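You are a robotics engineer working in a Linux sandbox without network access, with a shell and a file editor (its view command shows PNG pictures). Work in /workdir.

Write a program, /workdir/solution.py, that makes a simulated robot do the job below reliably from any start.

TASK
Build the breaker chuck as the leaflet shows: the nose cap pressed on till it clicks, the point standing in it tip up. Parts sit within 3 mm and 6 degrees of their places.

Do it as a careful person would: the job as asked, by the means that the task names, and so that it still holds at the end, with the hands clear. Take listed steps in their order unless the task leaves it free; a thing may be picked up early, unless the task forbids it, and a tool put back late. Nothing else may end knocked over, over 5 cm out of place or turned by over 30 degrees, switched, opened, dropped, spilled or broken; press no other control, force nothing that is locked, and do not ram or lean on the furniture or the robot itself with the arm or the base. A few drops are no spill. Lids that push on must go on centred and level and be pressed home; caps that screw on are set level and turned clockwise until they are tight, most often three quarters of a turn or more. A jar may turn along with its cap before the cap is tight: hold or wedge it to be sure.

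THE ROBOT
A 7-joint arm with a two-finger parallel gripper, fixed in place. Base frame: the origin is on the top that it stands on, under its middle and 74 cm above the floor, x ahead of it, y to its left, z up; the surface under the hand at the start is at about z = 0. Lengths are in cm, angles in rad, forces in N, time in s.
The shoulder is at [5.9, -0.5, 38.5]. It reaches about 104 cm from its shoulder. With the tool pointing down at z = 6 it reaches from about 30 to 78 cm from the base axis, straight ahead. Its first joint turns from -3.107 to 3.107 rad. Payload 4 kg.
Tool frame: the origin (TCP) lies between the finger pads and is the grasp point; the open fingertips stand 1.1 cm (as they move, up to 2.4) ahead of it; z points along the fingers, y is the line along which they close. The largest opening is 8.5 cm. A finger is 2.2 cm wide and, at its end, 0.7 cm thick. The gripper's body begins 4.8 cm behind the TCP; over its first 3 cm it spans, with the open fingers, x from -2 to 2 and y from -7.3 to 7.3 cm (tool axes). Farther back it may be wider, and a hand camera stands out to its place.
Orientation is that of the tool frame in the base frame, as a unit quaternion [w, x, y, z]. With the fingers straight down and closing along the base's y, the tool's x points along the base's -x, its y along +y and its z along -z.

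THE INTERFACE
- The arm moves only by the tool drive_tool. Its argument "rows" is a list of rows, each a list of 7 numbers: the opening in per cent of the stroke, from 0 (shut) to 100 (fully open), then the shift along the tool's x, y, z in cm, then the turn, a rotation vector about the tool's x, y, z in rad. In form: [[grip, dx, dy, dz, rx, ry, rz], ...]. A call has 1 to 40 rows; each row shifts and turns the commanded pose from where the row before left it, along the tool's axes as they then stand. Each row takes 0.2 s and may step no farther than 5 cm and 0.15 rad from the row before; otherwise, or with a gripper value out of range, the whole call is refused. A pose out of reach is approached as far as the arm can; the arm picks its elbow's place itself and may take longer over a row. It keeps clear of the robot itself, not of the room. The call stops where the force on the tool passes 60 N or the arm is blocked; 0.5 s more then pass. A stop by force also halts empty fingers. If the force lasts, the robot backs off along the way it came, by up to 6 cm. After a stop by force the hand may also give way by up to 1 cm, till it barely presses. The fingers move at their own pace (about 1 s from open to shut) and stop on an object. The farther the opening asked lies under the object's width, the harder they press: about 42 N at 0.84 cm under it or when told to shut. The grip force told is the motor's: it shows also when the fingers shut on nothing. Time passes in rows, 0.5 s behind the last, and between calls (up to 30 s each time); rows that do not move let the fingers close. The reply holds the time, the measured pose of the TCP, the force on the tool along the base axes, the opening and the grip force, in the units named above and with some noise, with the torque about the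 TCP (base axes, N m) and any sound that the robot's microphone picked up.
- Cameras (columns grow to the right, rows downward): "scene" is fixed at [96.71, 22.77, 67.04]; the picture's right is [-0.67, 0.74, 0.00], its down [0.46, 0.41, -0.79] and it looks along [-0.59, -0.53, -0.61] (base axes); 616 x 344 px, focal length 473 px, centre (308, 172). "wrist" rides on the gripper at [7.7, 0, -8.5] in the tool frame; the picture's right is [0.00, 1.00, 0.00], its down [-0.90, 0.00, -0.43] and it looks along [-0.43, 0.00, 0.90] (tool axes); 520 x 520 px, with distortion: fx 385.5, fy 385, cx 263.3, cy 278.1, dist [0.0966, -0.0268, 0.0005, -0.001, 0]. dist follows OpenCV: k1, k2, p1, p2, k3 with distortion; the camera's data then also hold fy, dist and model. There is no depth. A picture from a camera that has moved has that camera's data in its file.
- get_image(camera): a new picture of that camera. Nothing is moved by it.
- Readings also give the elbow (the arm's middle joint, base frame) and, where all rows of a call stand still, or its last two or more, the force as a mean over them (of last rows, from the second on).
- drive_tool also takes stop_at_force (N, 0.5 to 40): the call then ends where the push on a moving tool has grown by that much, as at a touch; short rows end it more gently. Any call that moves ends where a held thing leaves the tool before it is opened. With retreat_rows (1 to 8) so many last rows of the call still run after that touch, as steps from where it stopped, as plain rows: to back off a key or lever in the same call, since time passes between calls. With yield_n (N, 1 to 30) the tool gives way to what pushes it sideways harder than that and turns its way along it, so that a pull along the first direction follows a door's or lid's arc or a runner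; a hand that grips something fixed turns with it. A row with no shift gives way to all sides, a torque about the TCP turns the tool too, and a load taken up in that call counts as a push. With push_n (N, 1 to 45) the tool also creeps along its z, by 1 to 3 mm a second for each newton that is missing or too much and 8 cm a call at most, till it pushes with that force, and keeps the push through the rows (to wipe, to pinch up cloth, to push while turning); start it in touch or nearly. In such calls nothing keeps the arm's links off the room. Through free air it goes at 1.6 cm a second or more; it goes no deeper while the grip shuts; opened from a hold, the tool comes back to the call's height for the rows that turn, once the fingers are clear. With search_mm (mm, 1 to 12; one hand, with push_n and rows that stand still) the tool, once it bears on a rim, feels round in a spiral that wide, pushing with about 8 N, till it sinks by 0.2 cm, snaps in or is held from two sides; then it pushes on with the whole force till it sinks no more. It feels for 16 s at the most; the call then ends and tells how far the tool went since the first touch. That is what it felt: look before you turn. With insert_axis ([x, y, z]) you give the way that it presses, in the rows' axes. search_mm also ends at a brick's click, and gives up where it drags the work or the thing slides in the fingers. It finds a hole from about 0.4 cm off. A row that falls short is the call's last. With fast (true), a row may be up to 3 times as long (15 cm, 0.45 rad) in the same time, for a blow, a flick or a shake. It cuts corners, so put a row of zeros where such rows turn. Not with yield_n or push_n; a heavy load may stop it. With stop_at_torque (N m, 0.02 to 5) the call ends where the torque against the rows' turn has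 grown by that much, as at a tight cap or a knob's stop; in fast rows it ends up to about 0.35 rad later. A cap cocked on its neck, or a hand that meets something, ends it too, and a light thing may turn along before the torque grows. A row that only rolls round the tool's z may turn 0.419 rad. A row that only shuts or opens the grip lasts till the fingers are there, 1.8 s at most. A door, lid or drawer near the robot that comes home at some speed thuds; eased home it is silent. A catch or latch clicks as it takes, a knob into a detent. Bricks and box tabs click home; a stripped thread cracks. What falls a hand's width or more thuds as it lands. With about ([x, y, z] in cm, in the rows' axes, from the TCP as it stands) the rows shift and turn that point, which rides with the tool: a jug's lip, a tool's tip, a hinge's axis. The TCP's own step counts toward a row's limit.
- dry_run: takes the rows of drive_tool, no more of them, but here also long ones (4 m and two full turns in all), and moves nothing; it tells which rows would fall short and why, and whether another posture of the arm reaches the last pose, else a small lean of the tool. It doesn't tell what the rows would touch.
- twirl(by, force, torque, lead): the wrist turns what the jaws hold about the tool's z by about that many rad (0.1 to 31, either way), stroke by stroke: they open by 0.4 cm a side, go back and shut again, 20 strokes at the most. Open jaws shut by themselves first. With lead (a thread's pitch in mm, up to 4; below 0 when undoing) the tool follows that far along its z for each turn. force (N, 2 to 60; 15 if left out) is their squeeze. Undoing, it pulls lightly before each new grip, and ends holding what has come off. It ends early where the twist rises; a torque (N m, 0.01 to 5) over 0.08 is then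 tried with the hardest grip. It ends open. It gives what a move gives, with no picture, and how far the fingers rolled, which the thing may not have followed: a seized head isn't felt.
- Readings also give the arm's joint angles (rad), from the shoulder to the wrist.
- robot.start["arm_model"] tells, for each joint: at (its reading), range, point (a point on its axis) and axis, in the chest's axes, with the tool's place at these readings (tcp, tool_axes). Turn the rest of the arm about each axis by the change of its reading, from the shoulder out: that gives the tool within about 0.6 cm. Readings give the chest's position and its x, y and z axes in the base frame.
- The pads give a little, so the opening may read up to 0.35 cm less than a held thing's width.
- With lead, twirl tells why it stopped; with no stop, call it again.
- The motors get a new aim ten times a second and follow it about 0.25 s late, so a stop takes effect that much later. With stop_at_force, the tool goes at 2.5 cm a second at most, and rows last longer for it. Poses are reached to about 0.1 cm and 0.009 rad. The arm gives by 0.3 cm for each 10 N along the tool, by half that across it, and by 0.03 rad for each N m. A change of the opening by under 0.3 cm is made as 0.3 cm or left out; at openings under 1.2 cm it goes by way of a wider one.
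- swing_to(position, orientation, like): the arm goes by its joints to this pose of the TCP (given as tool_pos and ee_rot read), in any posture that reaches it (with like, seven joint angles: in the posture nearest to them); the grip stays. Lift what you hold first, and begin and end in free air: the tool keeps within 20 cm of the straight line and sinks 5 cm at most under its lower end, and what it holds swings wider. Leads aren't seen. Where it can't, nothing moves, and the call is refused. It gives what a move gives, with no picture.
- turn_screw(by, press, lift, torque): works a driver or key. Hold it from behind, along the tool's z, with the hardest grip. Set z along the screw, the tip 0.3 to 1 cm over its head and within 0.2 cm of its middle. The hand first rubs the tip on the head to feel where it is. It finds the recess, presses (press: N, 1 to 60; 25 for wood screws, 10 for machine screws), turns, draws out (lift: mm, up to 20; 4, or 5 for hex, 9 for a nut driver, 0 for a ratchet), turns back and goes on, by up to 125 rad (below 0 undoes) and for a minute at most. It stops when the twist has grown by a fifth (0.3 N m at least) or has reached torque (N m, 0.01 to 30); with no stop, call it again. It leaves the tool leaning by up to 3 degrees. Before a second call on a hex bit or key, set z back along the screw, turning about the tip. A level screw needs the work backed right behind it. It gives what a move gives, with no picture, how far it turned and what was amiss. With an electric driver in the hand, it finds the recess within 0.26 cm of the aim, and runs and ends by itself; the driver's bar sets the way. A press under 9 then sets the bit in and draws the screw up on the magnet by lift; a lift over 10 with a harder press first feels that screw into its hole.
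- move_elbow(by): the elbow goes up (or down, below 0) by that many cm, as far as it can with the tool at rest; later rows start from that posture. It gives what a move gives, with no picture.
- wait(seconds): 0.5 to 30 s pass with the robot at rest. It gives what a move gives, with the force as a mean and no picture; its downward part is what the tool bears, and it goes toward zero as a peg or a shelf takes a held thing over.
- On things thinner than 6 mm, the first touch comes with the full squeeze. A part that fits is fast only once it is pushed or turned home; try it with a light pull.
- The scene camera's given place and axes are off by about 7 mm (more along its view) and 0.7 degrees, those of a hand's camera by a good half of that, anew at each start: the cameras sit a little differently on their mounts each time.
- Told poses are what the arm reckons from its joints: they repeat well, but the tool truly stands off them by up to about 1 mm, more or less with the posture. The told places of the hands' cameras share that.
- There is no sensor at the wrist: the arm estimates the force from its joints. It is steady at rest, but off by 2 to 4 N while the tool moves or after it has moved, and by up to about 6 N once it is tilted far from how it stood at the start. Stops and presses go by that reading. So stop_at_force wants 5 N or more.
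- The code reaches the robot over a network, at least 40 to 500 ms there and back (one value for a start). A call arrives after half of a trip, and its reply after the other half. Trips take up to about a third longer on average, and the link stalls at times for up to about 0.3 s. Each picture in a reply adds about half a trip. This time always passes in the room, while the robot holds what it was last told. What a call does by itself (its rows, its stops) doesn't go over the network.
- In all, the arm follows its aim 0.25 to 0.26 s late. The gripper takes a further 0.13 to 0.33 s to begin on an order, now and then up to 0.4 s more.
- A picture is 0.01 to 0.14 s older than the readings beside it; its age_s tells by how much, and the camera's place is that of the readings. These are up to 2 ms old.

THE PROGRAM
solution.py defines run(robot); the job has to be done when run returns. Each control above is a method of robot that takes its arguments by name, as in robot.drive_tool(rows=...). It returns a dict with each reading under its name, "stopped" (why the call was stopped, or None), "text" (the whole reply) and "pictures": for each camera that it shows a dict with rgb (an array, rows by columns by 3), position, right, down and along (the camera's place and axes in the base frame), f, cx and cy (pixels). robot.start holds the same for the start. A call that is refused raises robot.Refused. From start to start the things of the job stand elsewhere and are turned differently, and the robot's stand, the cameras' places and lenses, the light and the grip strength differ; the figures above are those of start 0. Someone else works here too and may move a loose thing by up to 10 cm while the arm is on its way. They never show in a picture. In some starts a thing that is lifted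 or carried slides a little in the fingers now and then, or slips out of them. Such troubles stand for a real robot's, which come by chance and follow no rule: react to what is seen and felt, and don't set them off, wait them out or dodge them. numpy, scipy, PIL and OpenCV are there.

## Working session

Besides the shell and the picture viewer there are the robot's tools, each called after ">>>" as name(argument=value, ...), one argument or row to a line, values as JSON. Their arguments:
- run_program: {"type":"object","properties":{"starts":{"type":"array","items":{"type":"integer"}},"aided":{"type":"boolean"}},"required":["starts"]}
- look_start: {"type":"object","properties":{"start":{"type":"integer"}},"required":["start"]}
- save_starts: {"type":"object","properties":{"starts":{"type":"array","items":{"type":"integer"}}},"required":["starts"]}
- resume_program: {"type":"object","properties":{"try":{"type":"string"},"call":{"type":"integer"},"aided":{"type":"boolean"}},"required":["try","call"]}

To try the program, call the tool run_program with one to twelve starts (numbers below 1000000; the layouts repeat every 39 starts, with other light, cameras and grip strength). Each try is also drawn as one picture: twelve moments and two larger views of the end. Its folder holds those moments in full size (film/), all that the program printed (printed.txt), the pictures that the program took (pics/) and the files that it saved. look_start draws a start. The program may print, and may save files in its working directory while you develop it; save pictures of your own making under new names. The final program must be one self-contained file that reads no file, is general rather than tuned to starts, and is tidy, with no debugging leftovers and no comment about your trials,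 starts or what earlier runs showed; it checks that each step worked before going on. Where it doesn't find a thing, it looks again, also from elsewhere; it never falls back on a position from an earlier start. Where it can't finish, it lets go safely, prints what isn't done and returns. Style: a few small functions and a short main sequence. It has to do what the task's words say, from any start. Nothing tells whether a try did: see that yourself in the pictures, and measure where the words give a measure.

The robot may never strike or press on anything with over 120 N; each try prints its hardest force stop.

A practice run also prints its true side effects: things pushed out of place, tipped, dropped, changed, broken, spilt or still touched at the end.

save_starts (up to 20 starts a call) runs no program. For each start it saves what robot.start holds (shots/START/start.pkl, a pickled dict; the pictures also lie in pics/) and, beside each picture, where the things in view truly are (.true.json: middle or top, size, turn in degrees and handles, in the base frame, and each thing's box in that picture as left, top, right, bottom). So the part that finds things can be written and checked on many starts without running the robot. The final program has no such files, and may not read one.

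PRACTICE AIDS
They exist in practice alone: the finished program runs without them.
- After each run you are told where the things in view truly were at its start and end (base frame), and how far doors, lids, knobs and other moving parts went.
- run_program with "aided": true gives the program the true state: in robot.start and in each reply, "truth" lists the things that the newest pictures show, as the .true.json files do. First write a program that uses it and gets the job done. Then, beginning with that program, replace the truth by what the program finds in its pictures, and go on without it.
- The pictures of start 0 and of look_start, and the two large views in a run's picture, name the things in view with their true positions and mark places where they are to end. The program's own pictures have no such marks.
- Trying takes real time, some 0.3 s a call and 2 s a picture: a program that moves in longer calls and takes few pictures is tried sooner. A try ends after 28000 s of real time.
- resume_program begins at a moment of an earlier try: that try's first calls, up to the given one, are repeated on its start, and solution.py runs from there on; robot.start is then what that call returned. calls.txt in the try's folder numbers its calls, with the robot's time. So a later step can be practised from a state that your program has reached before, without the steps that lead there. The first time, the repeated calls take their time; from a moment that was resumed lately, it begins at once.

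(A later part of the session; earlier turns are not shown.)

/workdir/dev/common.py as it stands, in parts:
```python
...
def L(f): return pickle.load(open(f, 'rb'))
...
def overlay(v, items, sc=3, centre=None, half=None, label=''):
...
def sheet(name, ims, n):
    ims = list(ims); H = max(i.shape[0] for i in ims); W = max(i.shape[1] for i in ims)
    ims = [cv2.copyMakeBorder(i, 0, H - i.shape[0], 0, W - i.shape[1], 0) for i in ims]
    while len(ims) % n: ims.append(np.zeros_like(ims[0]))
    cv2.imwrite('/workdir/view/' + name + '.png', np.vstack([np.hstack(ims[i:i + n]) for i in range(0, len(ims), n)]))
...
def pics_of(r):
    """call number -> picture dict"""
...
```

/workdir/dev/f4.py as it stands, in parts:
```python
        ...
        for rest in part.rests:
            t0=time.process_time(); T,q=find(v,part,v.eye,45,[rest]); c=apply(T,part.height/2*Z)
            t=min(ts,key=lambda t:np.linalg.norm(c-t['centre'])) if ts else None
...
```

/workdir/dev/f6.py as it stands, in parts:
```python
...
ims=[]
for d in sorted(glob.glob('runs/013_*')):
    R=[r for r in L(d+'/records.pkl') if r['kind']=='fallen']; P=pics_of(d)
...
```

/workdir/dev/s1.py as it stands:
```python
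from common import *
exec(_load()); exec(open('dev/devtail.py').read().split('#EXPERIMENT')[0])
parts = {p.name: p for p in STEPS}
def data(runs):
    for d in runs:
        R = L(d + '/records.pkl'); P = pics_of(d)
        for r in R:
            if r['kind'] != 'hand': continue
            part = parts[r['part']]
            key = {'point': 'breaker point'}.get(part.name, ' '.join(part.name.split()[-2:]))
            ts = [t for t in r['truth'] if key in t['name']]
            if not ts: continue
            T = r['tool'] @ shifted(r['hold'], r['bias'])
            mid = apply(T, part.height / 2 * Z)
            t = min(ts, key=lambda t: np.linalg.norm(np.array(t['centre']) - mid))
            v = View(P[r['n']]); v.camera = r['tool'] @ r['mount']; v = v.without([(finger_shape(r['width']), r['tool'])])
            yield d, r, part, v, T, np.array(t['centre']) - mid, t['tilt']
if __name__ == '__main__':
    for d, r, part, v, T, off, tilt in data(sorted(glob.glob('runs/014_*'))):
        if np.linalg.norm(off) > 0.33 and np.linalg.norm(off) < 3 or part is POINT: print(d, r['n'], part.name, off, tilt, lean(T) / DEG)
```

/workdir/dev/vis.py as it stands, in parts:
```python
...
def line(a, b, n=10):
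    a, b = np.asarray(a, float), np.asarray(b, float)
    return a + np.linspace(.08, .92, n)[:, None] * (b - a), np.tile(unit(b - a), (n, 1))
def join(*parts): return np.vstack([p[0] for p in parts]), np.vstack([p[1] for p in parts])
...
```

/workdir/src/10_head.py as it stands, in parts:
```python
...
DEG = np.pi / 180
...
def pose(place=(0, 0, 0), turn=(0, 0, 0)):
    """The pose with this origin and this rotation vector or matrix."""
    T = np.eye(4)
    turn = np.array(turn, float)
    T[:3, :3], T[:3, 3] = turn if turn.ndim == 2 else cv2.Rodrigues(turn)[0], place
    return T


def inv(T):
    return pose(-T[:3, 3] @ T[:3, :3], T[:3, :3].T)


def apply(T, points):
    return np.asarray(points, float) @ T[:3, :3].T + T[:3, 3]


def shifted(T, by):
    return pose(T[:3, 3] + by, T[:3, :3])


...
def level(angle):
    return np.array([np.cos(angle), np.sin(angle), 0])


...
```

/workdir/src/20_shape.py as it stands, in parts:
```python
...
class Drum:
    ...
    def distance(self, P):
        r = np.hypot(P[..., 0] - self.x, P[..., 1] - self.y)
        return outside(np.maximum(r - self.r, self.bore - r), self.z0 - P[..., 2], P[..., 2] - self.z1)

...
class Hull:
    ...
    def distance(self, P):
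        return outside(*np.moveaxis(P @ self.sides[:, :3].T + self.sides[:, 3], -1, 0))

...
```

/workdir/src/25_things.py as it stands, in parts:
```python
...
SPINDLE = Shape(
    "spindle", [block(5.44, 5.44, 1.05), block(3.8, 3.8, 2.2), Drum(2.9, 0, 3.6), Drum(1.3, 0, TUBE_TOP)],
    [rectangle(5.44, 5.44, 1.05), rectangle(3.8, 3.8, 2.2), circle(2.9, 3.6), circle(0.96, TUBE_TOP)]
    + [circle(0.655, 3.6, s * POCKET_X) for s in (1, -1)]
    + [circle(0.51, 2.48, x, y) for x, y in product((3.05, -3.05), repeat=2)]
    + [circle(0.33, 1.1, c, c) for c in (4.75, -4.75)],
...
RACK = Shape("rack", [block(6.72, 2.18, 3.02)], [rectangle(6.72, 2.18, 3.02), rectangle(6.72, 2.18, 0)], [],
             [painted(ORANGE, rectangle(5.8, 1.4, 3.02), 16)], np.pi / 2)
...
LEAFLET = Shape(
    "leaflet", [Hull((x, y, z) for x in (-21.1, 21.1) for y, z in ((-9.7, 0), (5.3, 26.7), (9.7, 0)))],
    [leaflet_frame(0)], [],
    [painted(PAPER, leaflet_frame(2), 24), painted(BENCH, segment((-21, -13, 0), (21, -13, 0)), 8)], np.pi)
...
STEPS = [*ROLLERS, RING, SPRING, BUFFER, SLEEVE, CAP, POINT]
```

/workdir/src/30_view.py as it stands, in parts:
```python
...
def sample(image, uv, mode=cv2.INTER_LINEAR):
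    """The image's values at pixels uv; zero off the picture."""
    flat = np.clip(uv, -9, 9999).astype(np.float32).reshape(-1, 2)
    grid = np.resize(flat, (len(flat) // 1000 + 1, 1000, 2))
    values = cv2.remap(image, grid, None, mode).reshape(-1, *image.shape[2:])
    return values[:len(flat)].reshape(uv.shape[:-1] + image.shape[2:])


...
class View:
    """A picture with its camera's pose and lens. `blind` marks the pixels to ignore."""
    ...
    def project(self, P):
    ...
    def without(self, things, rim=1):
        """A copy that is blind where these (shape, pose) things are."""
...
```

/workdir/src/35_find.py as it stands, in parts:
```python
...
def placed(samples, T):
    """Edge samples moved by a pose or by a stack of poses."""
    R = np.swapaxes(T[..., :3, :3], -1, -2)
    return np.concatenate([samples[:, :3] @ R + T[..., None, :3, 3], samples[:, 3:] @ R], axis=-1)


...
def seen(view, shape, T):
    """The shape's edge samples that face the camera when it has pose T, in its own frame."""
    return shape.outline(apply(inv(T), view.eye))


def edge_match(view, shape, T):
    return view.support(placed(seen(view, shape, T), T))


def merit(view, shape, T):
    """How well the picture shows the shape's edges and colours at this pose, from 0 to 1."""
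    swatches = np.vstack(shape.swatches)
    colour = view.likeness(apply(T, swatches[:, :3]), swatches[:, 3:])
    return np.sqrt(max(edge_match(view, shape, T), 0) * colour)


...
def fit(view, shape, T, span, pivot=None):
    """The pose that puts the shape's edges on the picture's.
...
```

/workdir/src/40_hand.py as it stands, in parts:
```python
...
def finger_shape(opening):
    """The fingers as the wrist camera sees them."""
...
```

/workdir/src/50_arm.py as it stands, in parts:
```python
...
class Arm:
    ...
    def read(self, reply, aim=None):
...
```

```bash
cd /workdir && cat > dev/stats.py <<'E'
import re, sys, glob, collections
A = collections.defaultdict(list)
for d in sys.argv[2:]:
    for l in open(d + '/log.txt'):
        m = re.match(r'\[(\d+)\] ' + sys.argv[1] + r' ([a-z ]+) ([-\d.]+) .*\] ([\d.]+)', l)
        if m: A[m.group(2).replace('first ', '').replace('second ', '')].append((float(m.group(3)), 'L' * (float(m.group(4)) > 1)))
for k, v in A.items(): print(k, ' '.join(f'{a:.2f}{b}' for a, b in sorted(v)))
E
python dev/stats.py close runs/014_*; grep -h "check point\|check first" runs/014_*/log.txt | cut -c1-120
cat > dev/s4.py <<'E'
exec(open('dev/s1.py').read().split("if __name__")[0])
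things = {t.name: t for t in [SPINDLE, RACK, LEAFLET, *STEPS]}
ims = []; names = []
for d in sorted(glob.glob('runs/014_*'))[1:3]:
    P = pics_of(d); done = set()
    for r in L(d + '/records.pkl'):
        if r['kind'] == 'check' and r['part'] not in done:
            done.add(r['part']); part = things[r['part']]
            v = View(P[r['n']]); v.camera = r['tool'] @ r['mount']; v = v.without([(finger_shape(r['width']), r['tool'])])
            ims.append(overlay(v, [placed(seen(v, part, r['seat']), r['seat'])], 2, apply(r['seat'], part.height / 2 * Z), 200, f'{d[-8:]} {r["n"]} {part.name}'))
sheet('a', ims, 4)
E
python dev/s4.py
```

```text
locking roller 0.90L
locking ring 0.59 0.64 0.67 0.67 0.70 0.71 0.73 0.73 0.73 0.75 0.77
coil spring 0.33 0.47 0.55 0.72 0.72 0.75 0.76 0.77 0.78
buffer ring 0.56 0.58 0.59 0.61 0.63 0.64 0.77 0.84 0.89 0.89
grip sleeve 0.59 0.62 0.64 0.65 0.66 0.66 0.73 0.74 0.74 0.80
nose cap 0.66 0.70 0.76 0.77 0.79 0.84 0.84 0.85
point 0.28 0.42L 0.43L 0.47L 0.48L 0.50L 0.51L 0.51L 0.51L 0.53L 0.53L
[41] check first locking roller [-0.07  0.06  0.2 ] 0.14 0.43 0.5 TRUE [46.5, 29.9, 3.8] tilt 0 in tool [ 1.89 -0.04 13.
[41] check first locking roller [-0.03  0.02  0.01] 0.08 0.46 0.36 TRUE [51.5, 29.9, 3.8] tilt 0 in tool [ 1.7  -0.07 13
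[224] check point [ 0.04 -0.02 -0.  ] 0.13 0.44 0.3 TRUE [49.5, 29.6, 14.0] tilt 0 in tool [-2.41 -0.08 13.04]
[52] check first locking roller [-0.02  0.01  0.16] 0.11 0.48 0.51 TRUE [61.5, 24.9, 3.8] tilt 0 in tool [ 1.73  0.08 13
[240] check point [-0.03  0.   -0.  ] 0.08 0.54 0.41 TRUE [59.5, 24.6, 14.0] tilt 0 in tool [-2.49  0.07 13.13]
[44] check first locking roller [-0.02  0.06  0.16] 0.18 0.38 0.28 TRUE [56.5, 34.9, 3.8] tilt 0 in tool [ 1.79  0.05 13
[44] check first locking roller [ 0.  0. -0.] 0.0 0.01 0.03 TRUE [56.5, 34.9, 3.8] tilt 0 in tool [ 1.79  0.05 13.56]
[47] check first locking roller [-0.07  0.12  0.02] 0.18 0.44 0.37 TRUE [56.5, 34.9, 3.8] tilt 0 in tool [-0.87 -1.24 14
[217] check point [-0.02  0.   -0.  ] 0.12 0.47 0.3 TRUE [54.5, 34.6, 14.0] tilt 0 in tool [-2.33  0.06 13.06]
[221] check point [ 0.07 -0.01 -0.06] 0.27 0.41 0.22 TRUE [54.5, 34.6, 14.0] tilt 0 in tool [-1.96 -0.01 21.12]
[224] check point [ 0.01  0.03 -0.03] 0.16 0.48 0.31 TRUE [54.5, 34.6, 14.0] tilt 0 in tool [-1.97  0.08 21.13]
[41] check first locking roller [0.01 0.03 0.15] 0.08 0.45 0.45 TRUE [50.5, -8.2, 3.8] tilt 0 in tool [ 1.66  0.06 13.68
[221] check point [-0.04  0.04 -0.02] 0.14 0.44 0.33 TRUE [48.8, -7.0, 14.0] tilt 0 in tool [-2.51 -0.02 13.07]
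[42] check first locking roller [-0.02 -0.01  0.17] 0.03 0.53 0.51 TRUE [52.5, -19.3, 3.8] tilt 0 in tool [ 1.74  0.08 1
[240] check point [ 0.02  0.03 -0.  ] 0.15 0.56 0.41 TRUE [50.5, -19.6, 14.0] tilt 0 in tool [-2.3   0.05 13.1 ]
[44] check first locking roller [0.01 0.02 0.13] 0.02 0.42 0.45 TRUE [50.5, -1.1, 3.8] tilt 0 in tool [ 1.51 -0.12 13.69
[217] check point [-0.01  0.03 -0.03] 0.17 0.61 0.41 TRUE [48.9, 0.1, 14.0] tilt 0 in tool [-2.86 -0.07 13.  ]
[41] check first locking roller [-0.03  0.03  0.  ] 0.02 0.51 0.52 TRUE [46.5, 24.9, 3.8] tilt 0 in tool [ 1.65  0.06 13
```

View /workdir/view/a.png

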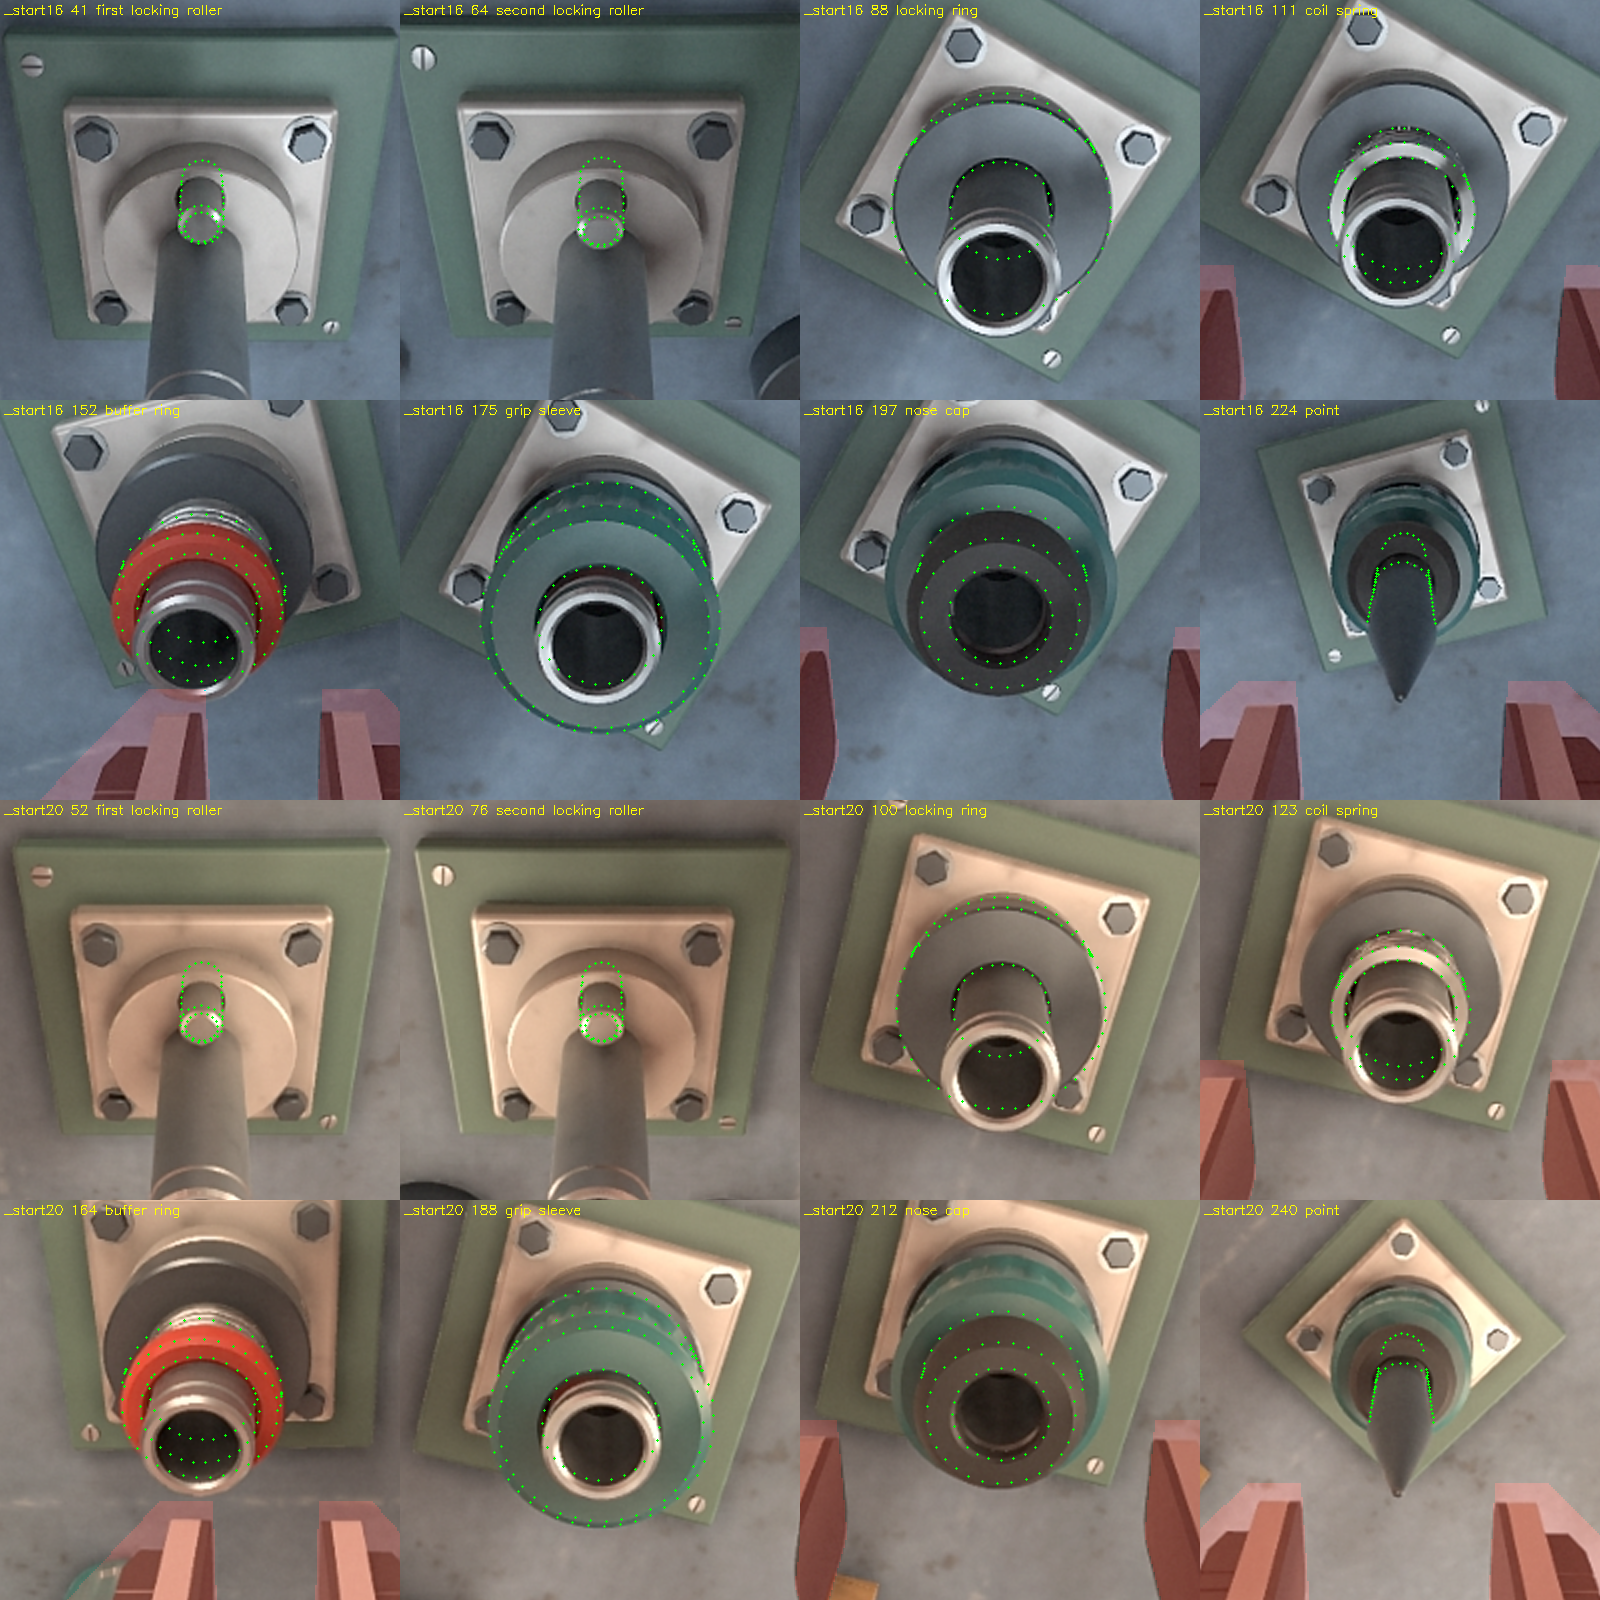

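```bash
cd /workdir && cat > dev/s5.py <<'E'
exec(open('dev/s1.py').read().split("if __name__")[0])
import collections
things = {t.name: t for t in [SPINDLE, RACK, LEAFLET, *STEPS]}
def amid(part, T, things):
    shape = copy(part); shape.swatches = part.swatches[:1]
    shape.distance = lambda P: np.min([s.distance(apply(inv(S) @ T, P)) for s, S in [(part, T), *things]], axis=0)
    return shape
def score(v, part, seat, sp):
    shape = amid(part, seat, [(SPINDLE, sp)])
    T = fit(v, shape, seat, [0.1, 0.1, 0.15, 0.01, 0.01, 0])
    return edge_match(v, shape, T), merit(v, shape, T)
A = collections.defaultdict(list)
for d in sorted(glob.glob('runs/014_*')):
    P = pics_of(d); done = set()
    for r in L(d + '/records.pkl'):
        if r['kind'] == 'check' and (r['part'], r['n']) not in done:
            done.add((r['part'], r['n'])); part = things[r['part']]; sp = r['where']['spindle']
            v = View(P[r['n']]); v.camera = r['tool'] @ r['mount']; v = v.without([(finger_shape(r['width']), r['tool'])])
            A[part.name[-12:], 'yes'].append(score(v, part, r['seat'], sp))
            i = STEPS.index(part)
            if i == 0: A[part.name[-12:], 'no'].append(score(v, part, sp @ pose(turn=np.pi * Z) @ inv(sp) @ r['seat'], sp))
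            if 1 <= i < 7: A[STEPS[i + 1].name[-12:], 'no'].append(score(v, STEPS[i + 1], sp @ pose(STEPS[i + 1].seat * Z), sp))
            if i >= 2: A[part.name[-12:], 'off .7'].append(score(v, part, shifted(r['seat'], -.7 * Z), sp))
for k, v in sorted(A.items()): print(k, ' '.join(f'{a:.2f}/{b:.2f}' for a, b in sorted(v)))
E
python dev/s5.py
```

```text
('buffer ring', 'no') 0.30/0.08 0.37/0.06 0.39/0.09 0.39/0.07 0.40/0.09 0.48/0.09 0.52/0.08
('buffer ring', 'off .7') 0.52/0.31 0.64/0.39 0.66/0.39 0.71/0.46 0.75/0.56 0.75/0.37 0.78/0.54
('buffer ring', 'yes') 0.77/0.45 0.77/0.51 0.78/0.38 0.79/0.58 0.80/0.46 0.81/0.58 0.85/0.39
('cking roller', 'no') nan/nan nan/nan nan/nan nan/nan 0.36/0.37 nan/nan nan/nan nan/nan nan/nan
('cking roller', 'yes') 0.48/0.32 0.49/0.53 0.51/0.41 0.53/0.47 0.54/0.51 0.55/0.39 0.55/0.46 0.56/0.52 0.56/0.53 0.57/0.50 0.57/0.47 0.60/0.50 0.61/0.51 0.64/0.58 0.65/0.56 0.65/0.59 0.68/0.59
('coil spring', 'no') 0.13/0.15 0.16/0.16 0.19/0.20 0.19/0.18 0.22/0.15 0.23/0.19 0.24/0.16 0.24/0.13
('coil spring', 'off .7') 0.67/0.41 0.69/0.39 0.69/0.45 0.70/0.63 0.74/0.56 0.79/0.53 0.79/0.72
('coil spring', 'yes') 0.71/0.46 0.73/0.42 0.74/0.65 0.75/0.57 0.76/0.44 0.84/0.73 0.87/0.57
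('grip sleeve', 'no') 0.20/0.03 0.21/0.02 0.22/0.04 0.26/0.09 0.30/0.01 0.34/0.01 0.35/0.01
('grip sleeve', 'off .7') 0.35/0.42 0.49/0.35 0.57/0.60 0.59/0.56 0.62/0.38 0.66/0.57 0.83/0.56
('grip sleeve', 'yes') 0.66/0.43 0.66/0.61 0.67/0.58 0.68/0.68 0.72/0.68 0.76/0.43 0.83/0.56
('locking ring', 'no') 0.34/0.34 0.34/0.34 0.37/0.37 0.38/0.37 0.39/0.37 0.39/0.38 0.40/0.38 0.46/0.32
('locking ring', 'off .7') 0.72/0.58 0.74/0.53 0.76/0.67 0.77/0.69 0.78/0.70 0.79/0.74 0.82/0.73 0.84/0.70
('locking ring', 'yes') 0.72/0.60 0.73/0.66 0.74/0.54 0.74/0.68 0.74/0.68 0.76/0.73 0.78/0.71 0.80/0.69
('nose cap', 'no') 0.33/0.29 0.34/0.33 0.39/0.32 0.43/0.32 0.43/0.25 0.45/0.28 0.47/0.47
('nose cap', 'off .7') 0.32/0.40 0.39/0.51 0.43/0.62 0.44/0.62 0.57/0.66 0.59/0.68 0.66/0.78
('nose cap', 'yes') 0.58/0.72 0.63/0.65 0.66/0.75 0.75/0.75 0.80/0.80 0.80/0.86 0.83/0.88
('point', 'no') 0.08/0.14 0.40/0.45 0.46/0.30 0.46/0.36 0.48/0.42 0.49/0.29 0.78/0.78
('point', 'off .7') 0.46/0.38 0.52/0.46 0.53/0.43 0.54/0.41 0.57/0.34 0.69/0.58 0.70/0.60 0.86/0.55
('point', 'yes') 0.48/0.40 0.49/0.41 0.54/0.48 0.54/0.32 0.55/0.42 0.64/0.57 0.68/0.57 0.79/0.55<string>:374: RuntimeWarning: invalid value encountered in divide
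<string>:374: RuntimeWarning: invalid value encountered in scalar divide
```

```bash
cd /workdir && sed -i 's/T,q=find(/q,T=find(/' dev/f4.py && (python dev/f4.py point > /tmp/a.txt 2>&1 & python dev/f4.py roller > /tmp/b.txt 2>&1; wait; cat /tmp/a.txt /tmp/b.txt); cat > dev/s6.py <<'E'
exec(open('dev/s1.py').read().split("if __name__")[0])
P = pics_of('runs/014_start9')
sheet('a', [overlay(View(P[n]), [], 1, label=str(n)) for n in (224, 227, 229, 230, 232, 234, 237, 254, 289, 292, 296, 301)], 4)
E
python dev/s6.py
```

```text
_start0 86 h32 [90] 0.59 y91 d 0.09 0.1s | 0.30 y125 d15.01 0.0s
_start0 88 h16 [90] 0.36 y335 d24.48 0.2s | 0.27 y202 d 2.47 0.0s
_start0 91 h16 [90] 0.70 y91 d 0.14 0.1s | 0.28 y76 d14.52 0.0s
_start1 73 h32 [90] 0.60 y269 d 0.49 0.1s | 0.50 y282 d 7.55 0.0s
_start1 75 h17 [90] 0.45 y86 d 5.27 0.2s | 0.30 y66 d 4.13 0.0s
_start1 77 h16 [90] 0.60 y89 d 1.30 0.1s | 0.35 y15 d 2.50 0.0s
start12 79 h31 [90] 0.54 y90 d 0.11 0.2s | 0.26 y62 d17.63 0.0s
start12 81 h16 [] 0.56 y345 d-1.00 0.2s | 0.33 y254 d-1.00 0.0s
start12 84 h16 [] 0.48 y164 d-1.00 0.2s | 0.37 y45 d-1.00 0.0s
start20 69 h32 [90] 0.59 y270 d 0.67 0.1s | 0.53 y24 d 7.59 0.0s
start20 71 h17 [90] 0.63 y270 d 0.39 0.2s | 0.29 y1 d 5.99 0.0s
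start20 74 h16 [90] 0.66 y269 d 0.40 0.1s | 0.40 y268 d19.18 0.0s
_start6 73 h32 [90] 0.78 y269 d 0.13 0.1s | 0.26 y117 d14.73 0.0s
_start6 75 h16 [] 0.40 y30 d-1.00 0.2s | 0.29 y215 d-1.00 0.0s
_start6 79 h16 [] 0.53 y212 d-1.00 0.2s | 0.32 y92 d-1.00 0.0s
_start0 36 h32 [90] 0.82 y271 d 0.12 0.1s | 0.71 y126 d 0.80 0.0s
_start0 38 h17 [90] 0.64 y270 d 0.14 0.1s | 0.53 y151 d 0.80 0.0s
_start0 41 h16 [90] 0.92 y270 d 0.14 0.1s | 0.63 y151 d 0.76 0.0s
_start0 63 h32 [90, 90] 0.68 y90 d 0.12 0.1s | 0.73 y356 d 0.92 0.0s
_start0 65 h17 [90] 0.79 y90 d 0.07 0.1s | 0.69 y356 d 1.00 0.0s
_start0 68 h16 [90] 0.76 y91 d 0.11 0.1s | 0.62 y356 d 0.77 0.0s
_start1 49 h32 [90, 90] 0.77 y90 d 0.21 0.1s | 0.55 y336 d 0.68 0.0s
_start1 51 h16 [90] 0.69 y89 d 0.25 0.1s | 0.41 y336 d 1.00 0.0s
_start1 54 h16 [90] 0.78 y92 d 0.09 0.1s | 0.73 y336 d 0.54 0.0s
start12 34 h31 [90] 0.81 y90 d 0.09 0.1s | 0.67 y305 d 0.94 0.0s
start12 36 h16 [90] 0.94 y88 d 0.18 0.1s | 0.42 y305 d 0.34 0.0s
start12 39 h16 [90] 0.81 y89 d 0.23 0.1s | 0.52 y305 d 0.85 0.0s
start12 57 h31 [90, 90] 0.89 y89 d 0.06 0.1s | 0.55 y143 d 0.79 0.0s
start12 59 h17 [90] 0.65 y269 d 0.13 0.1s | 0.48 y143 d 0.85 0.0s
start12 62 h16 [90] 0.61 y270 d 0.20 0.1s | 0.45 y143 d 0.28 0.0s
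start20 46 h32 [90, 90] 0.86 y268 d 0.26 0.1s | 0.48 y106 d 0.85 0.0s
start20 48 h17 [90] 0.87 y269 d 0.05 0.1s | 0.46 y106 d 1.03 0.0s
start20 51 h16 [90, 90] 0.61 y269 d 0.04 0.1s | 0.33 y106 d 1.41 0.0s
_start6 50 h31 [90, 90] 0.92 y269 d 0.16 0.1s | 0.82 y142 d 0.68 0.0s
_start6 52 h16 [90] 0.92 y91 d 0.15 0.1s | 0.52 y21 d 0.97 0.0s
_start6 55 h16 [90] 0.92 y91 d 0.13 0.1s | 0.55 y21 d 0.69 0.0s
```

View /workdir/view/a.png

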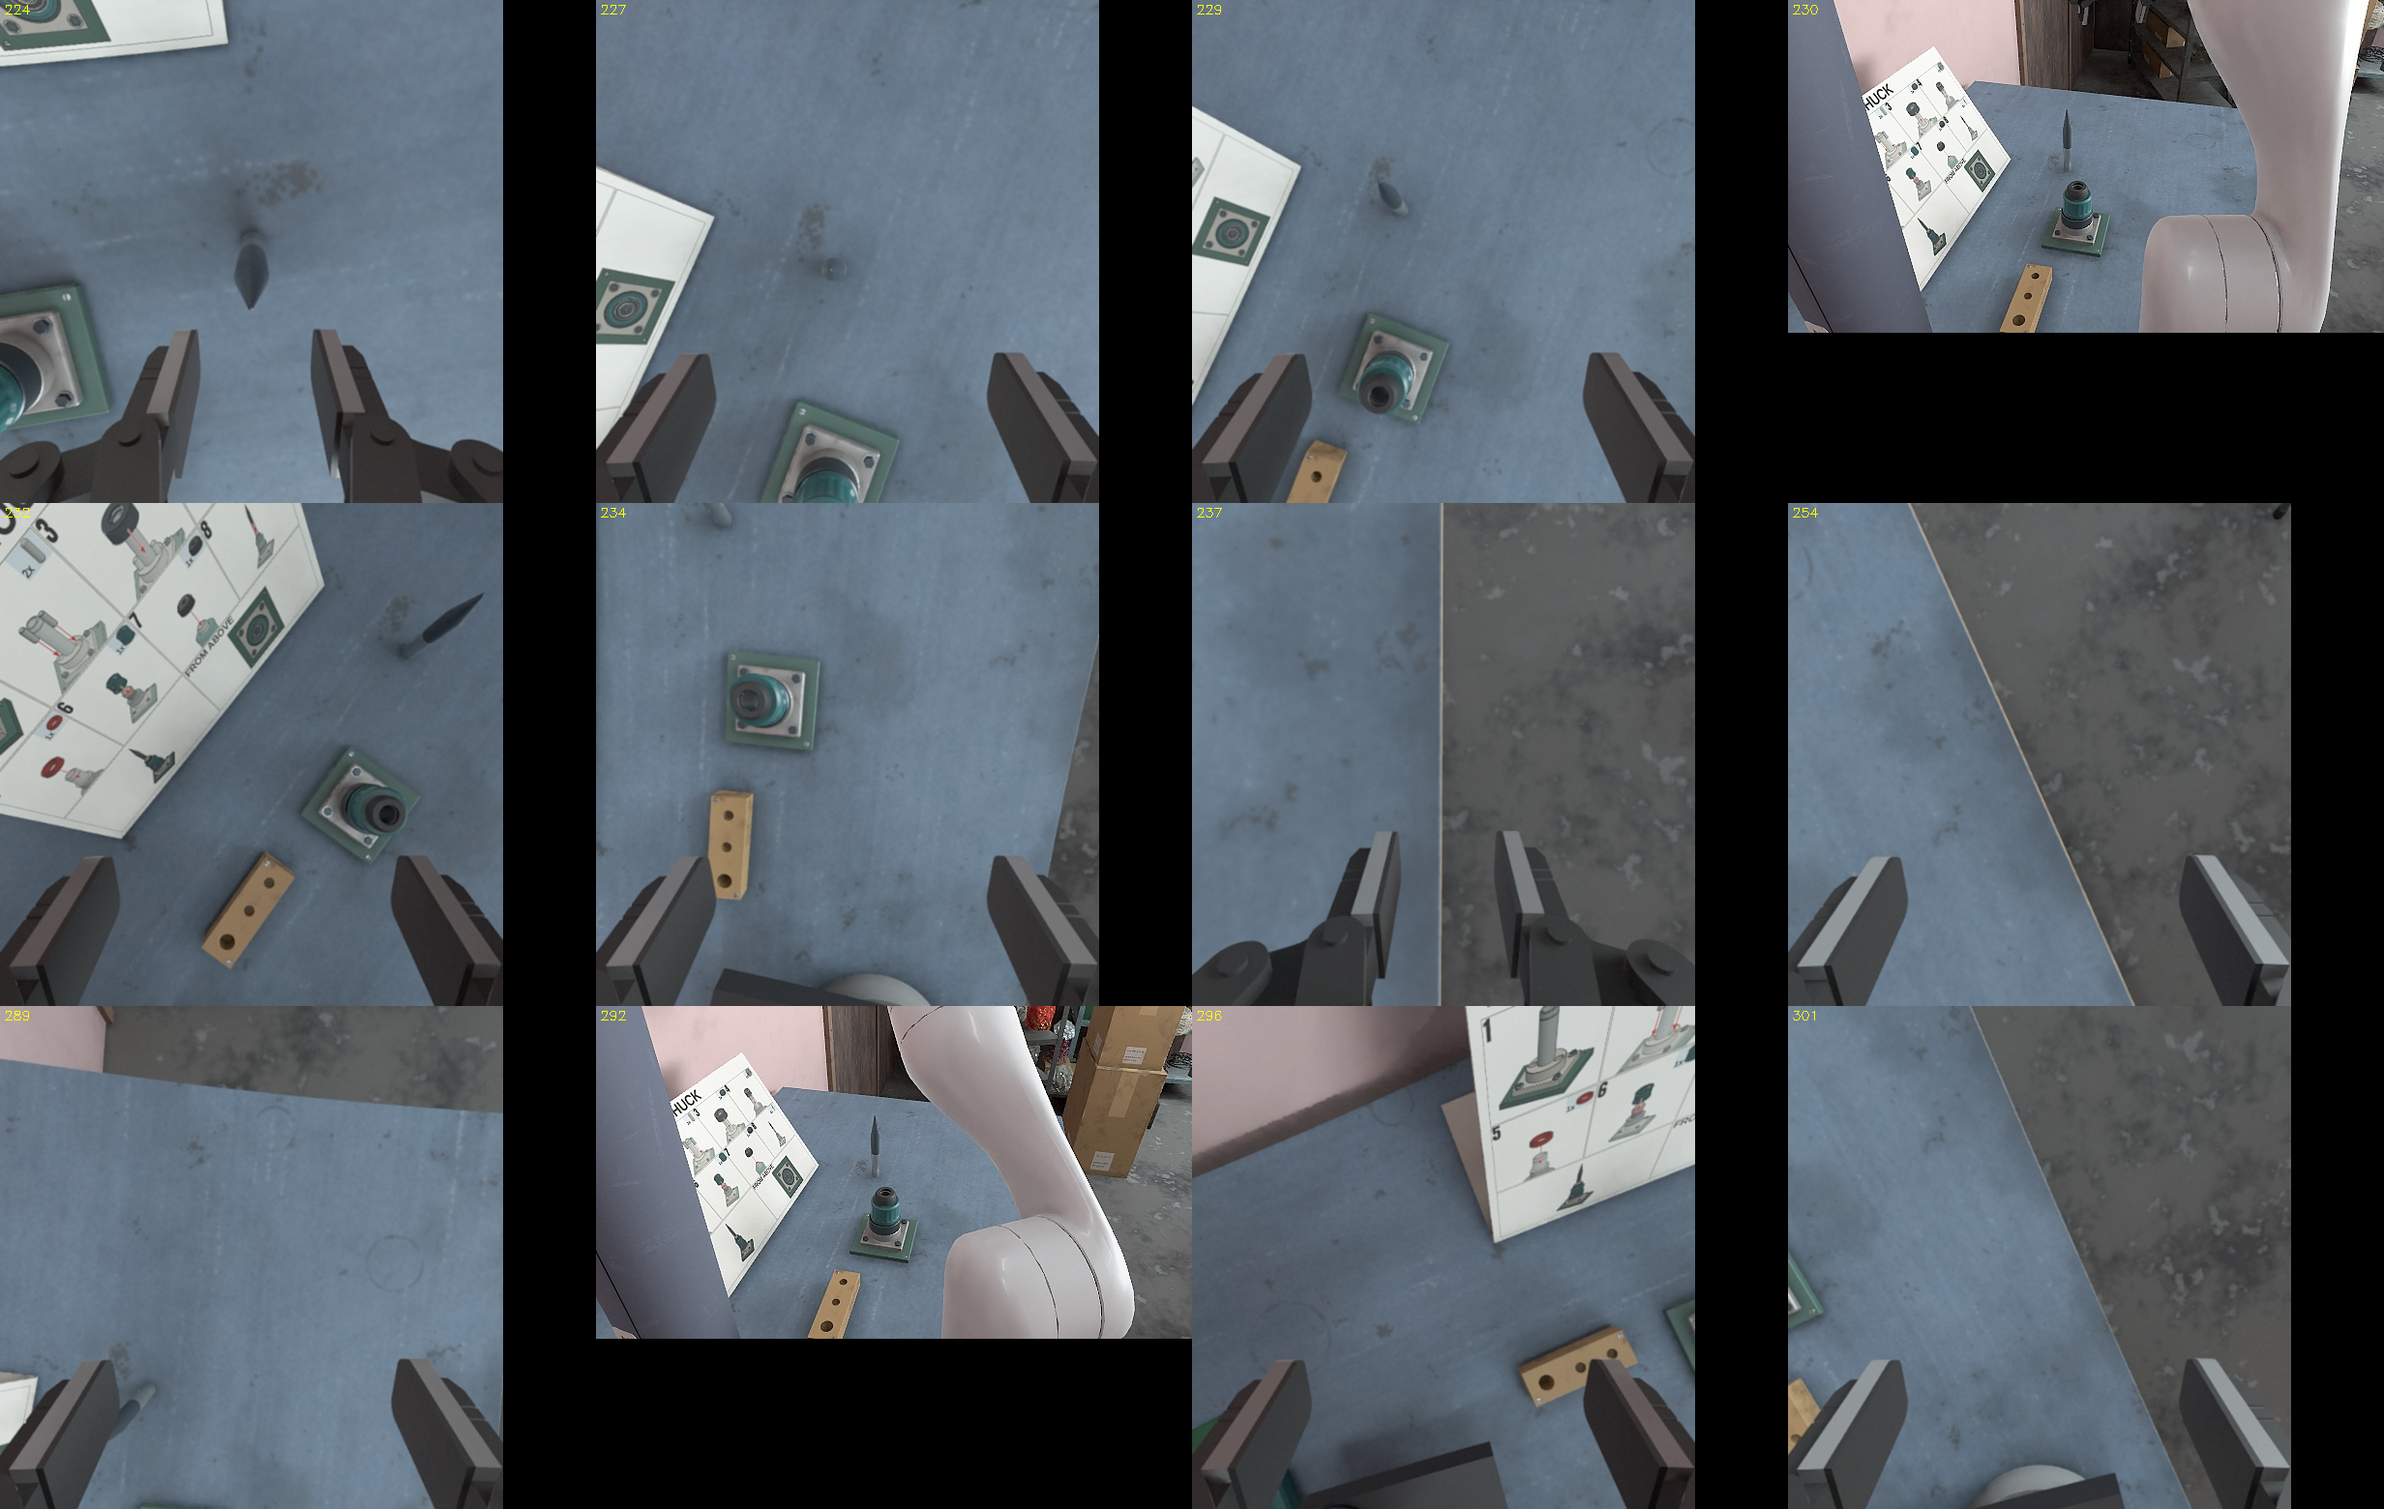

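```bash
cd /workdir && cat > dev/s7.py <<'E'
exec(open('dev/s1.py').read().split("if __name__")[0])
things = {t.name: t for t in [SPINDLE, RACK, LEAFLET, *STEPS]}
ims = []; 
for d in sorted(glob.glob('runs/013_*')):
    P = pics_of(d)
    for r in L(d + '/records.pkl'):
        if r['kind'] != 'fallen' or r['part'] != 'point': continue
        ts = [t for t in r['truth'] if 'breaker point' in t['name']]
        if not ts: continue
        t = ts[0]; v = View(P[r['n']]); v.camera = r['tool'] @ r['mount']
        a = level((t['yaw'] + 90) * DEG); c = np.array(t['centre'])
        xs, ys = np.meshgrid(np.arange(-10, 10, .025), np.arange(-2.5, 2.5, .025))
        uv = v.project(c + xs[..., None] * a + ys[..., None] * np.cross(a, Z))
        im = sample(v.rgb, uv)[..., ::-1].astype(np.uint8).copy()
        for k in range(-8, 9): cv2.line(im, (400 + 40 * k, 0), (400 + 40 * k, 12 + 12 * (k % 4 == 0)), (0, 255, 0))
        for k in (-.9, .9): cv2.line(im, (0, int(100 + 40 * k)), (30, int(100 + 40 * k)), (0, 255, 0))
        cols = [sample(v.colour, v.project(c + np.outer(np.linspace(*s, 5), a))).mean(0) for s in ((-7, -3), (3, 6))]
        cv2.putText(im, f'{d[-7:]} {r["n"]} {cols[0]} {cols[1]}', (4, 190), 0, .5, (0, 255, 255), 1); ims.append(im)
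sheet('a', ims, 2)
E
python dev/s7.py
```

```text
(no output)
```

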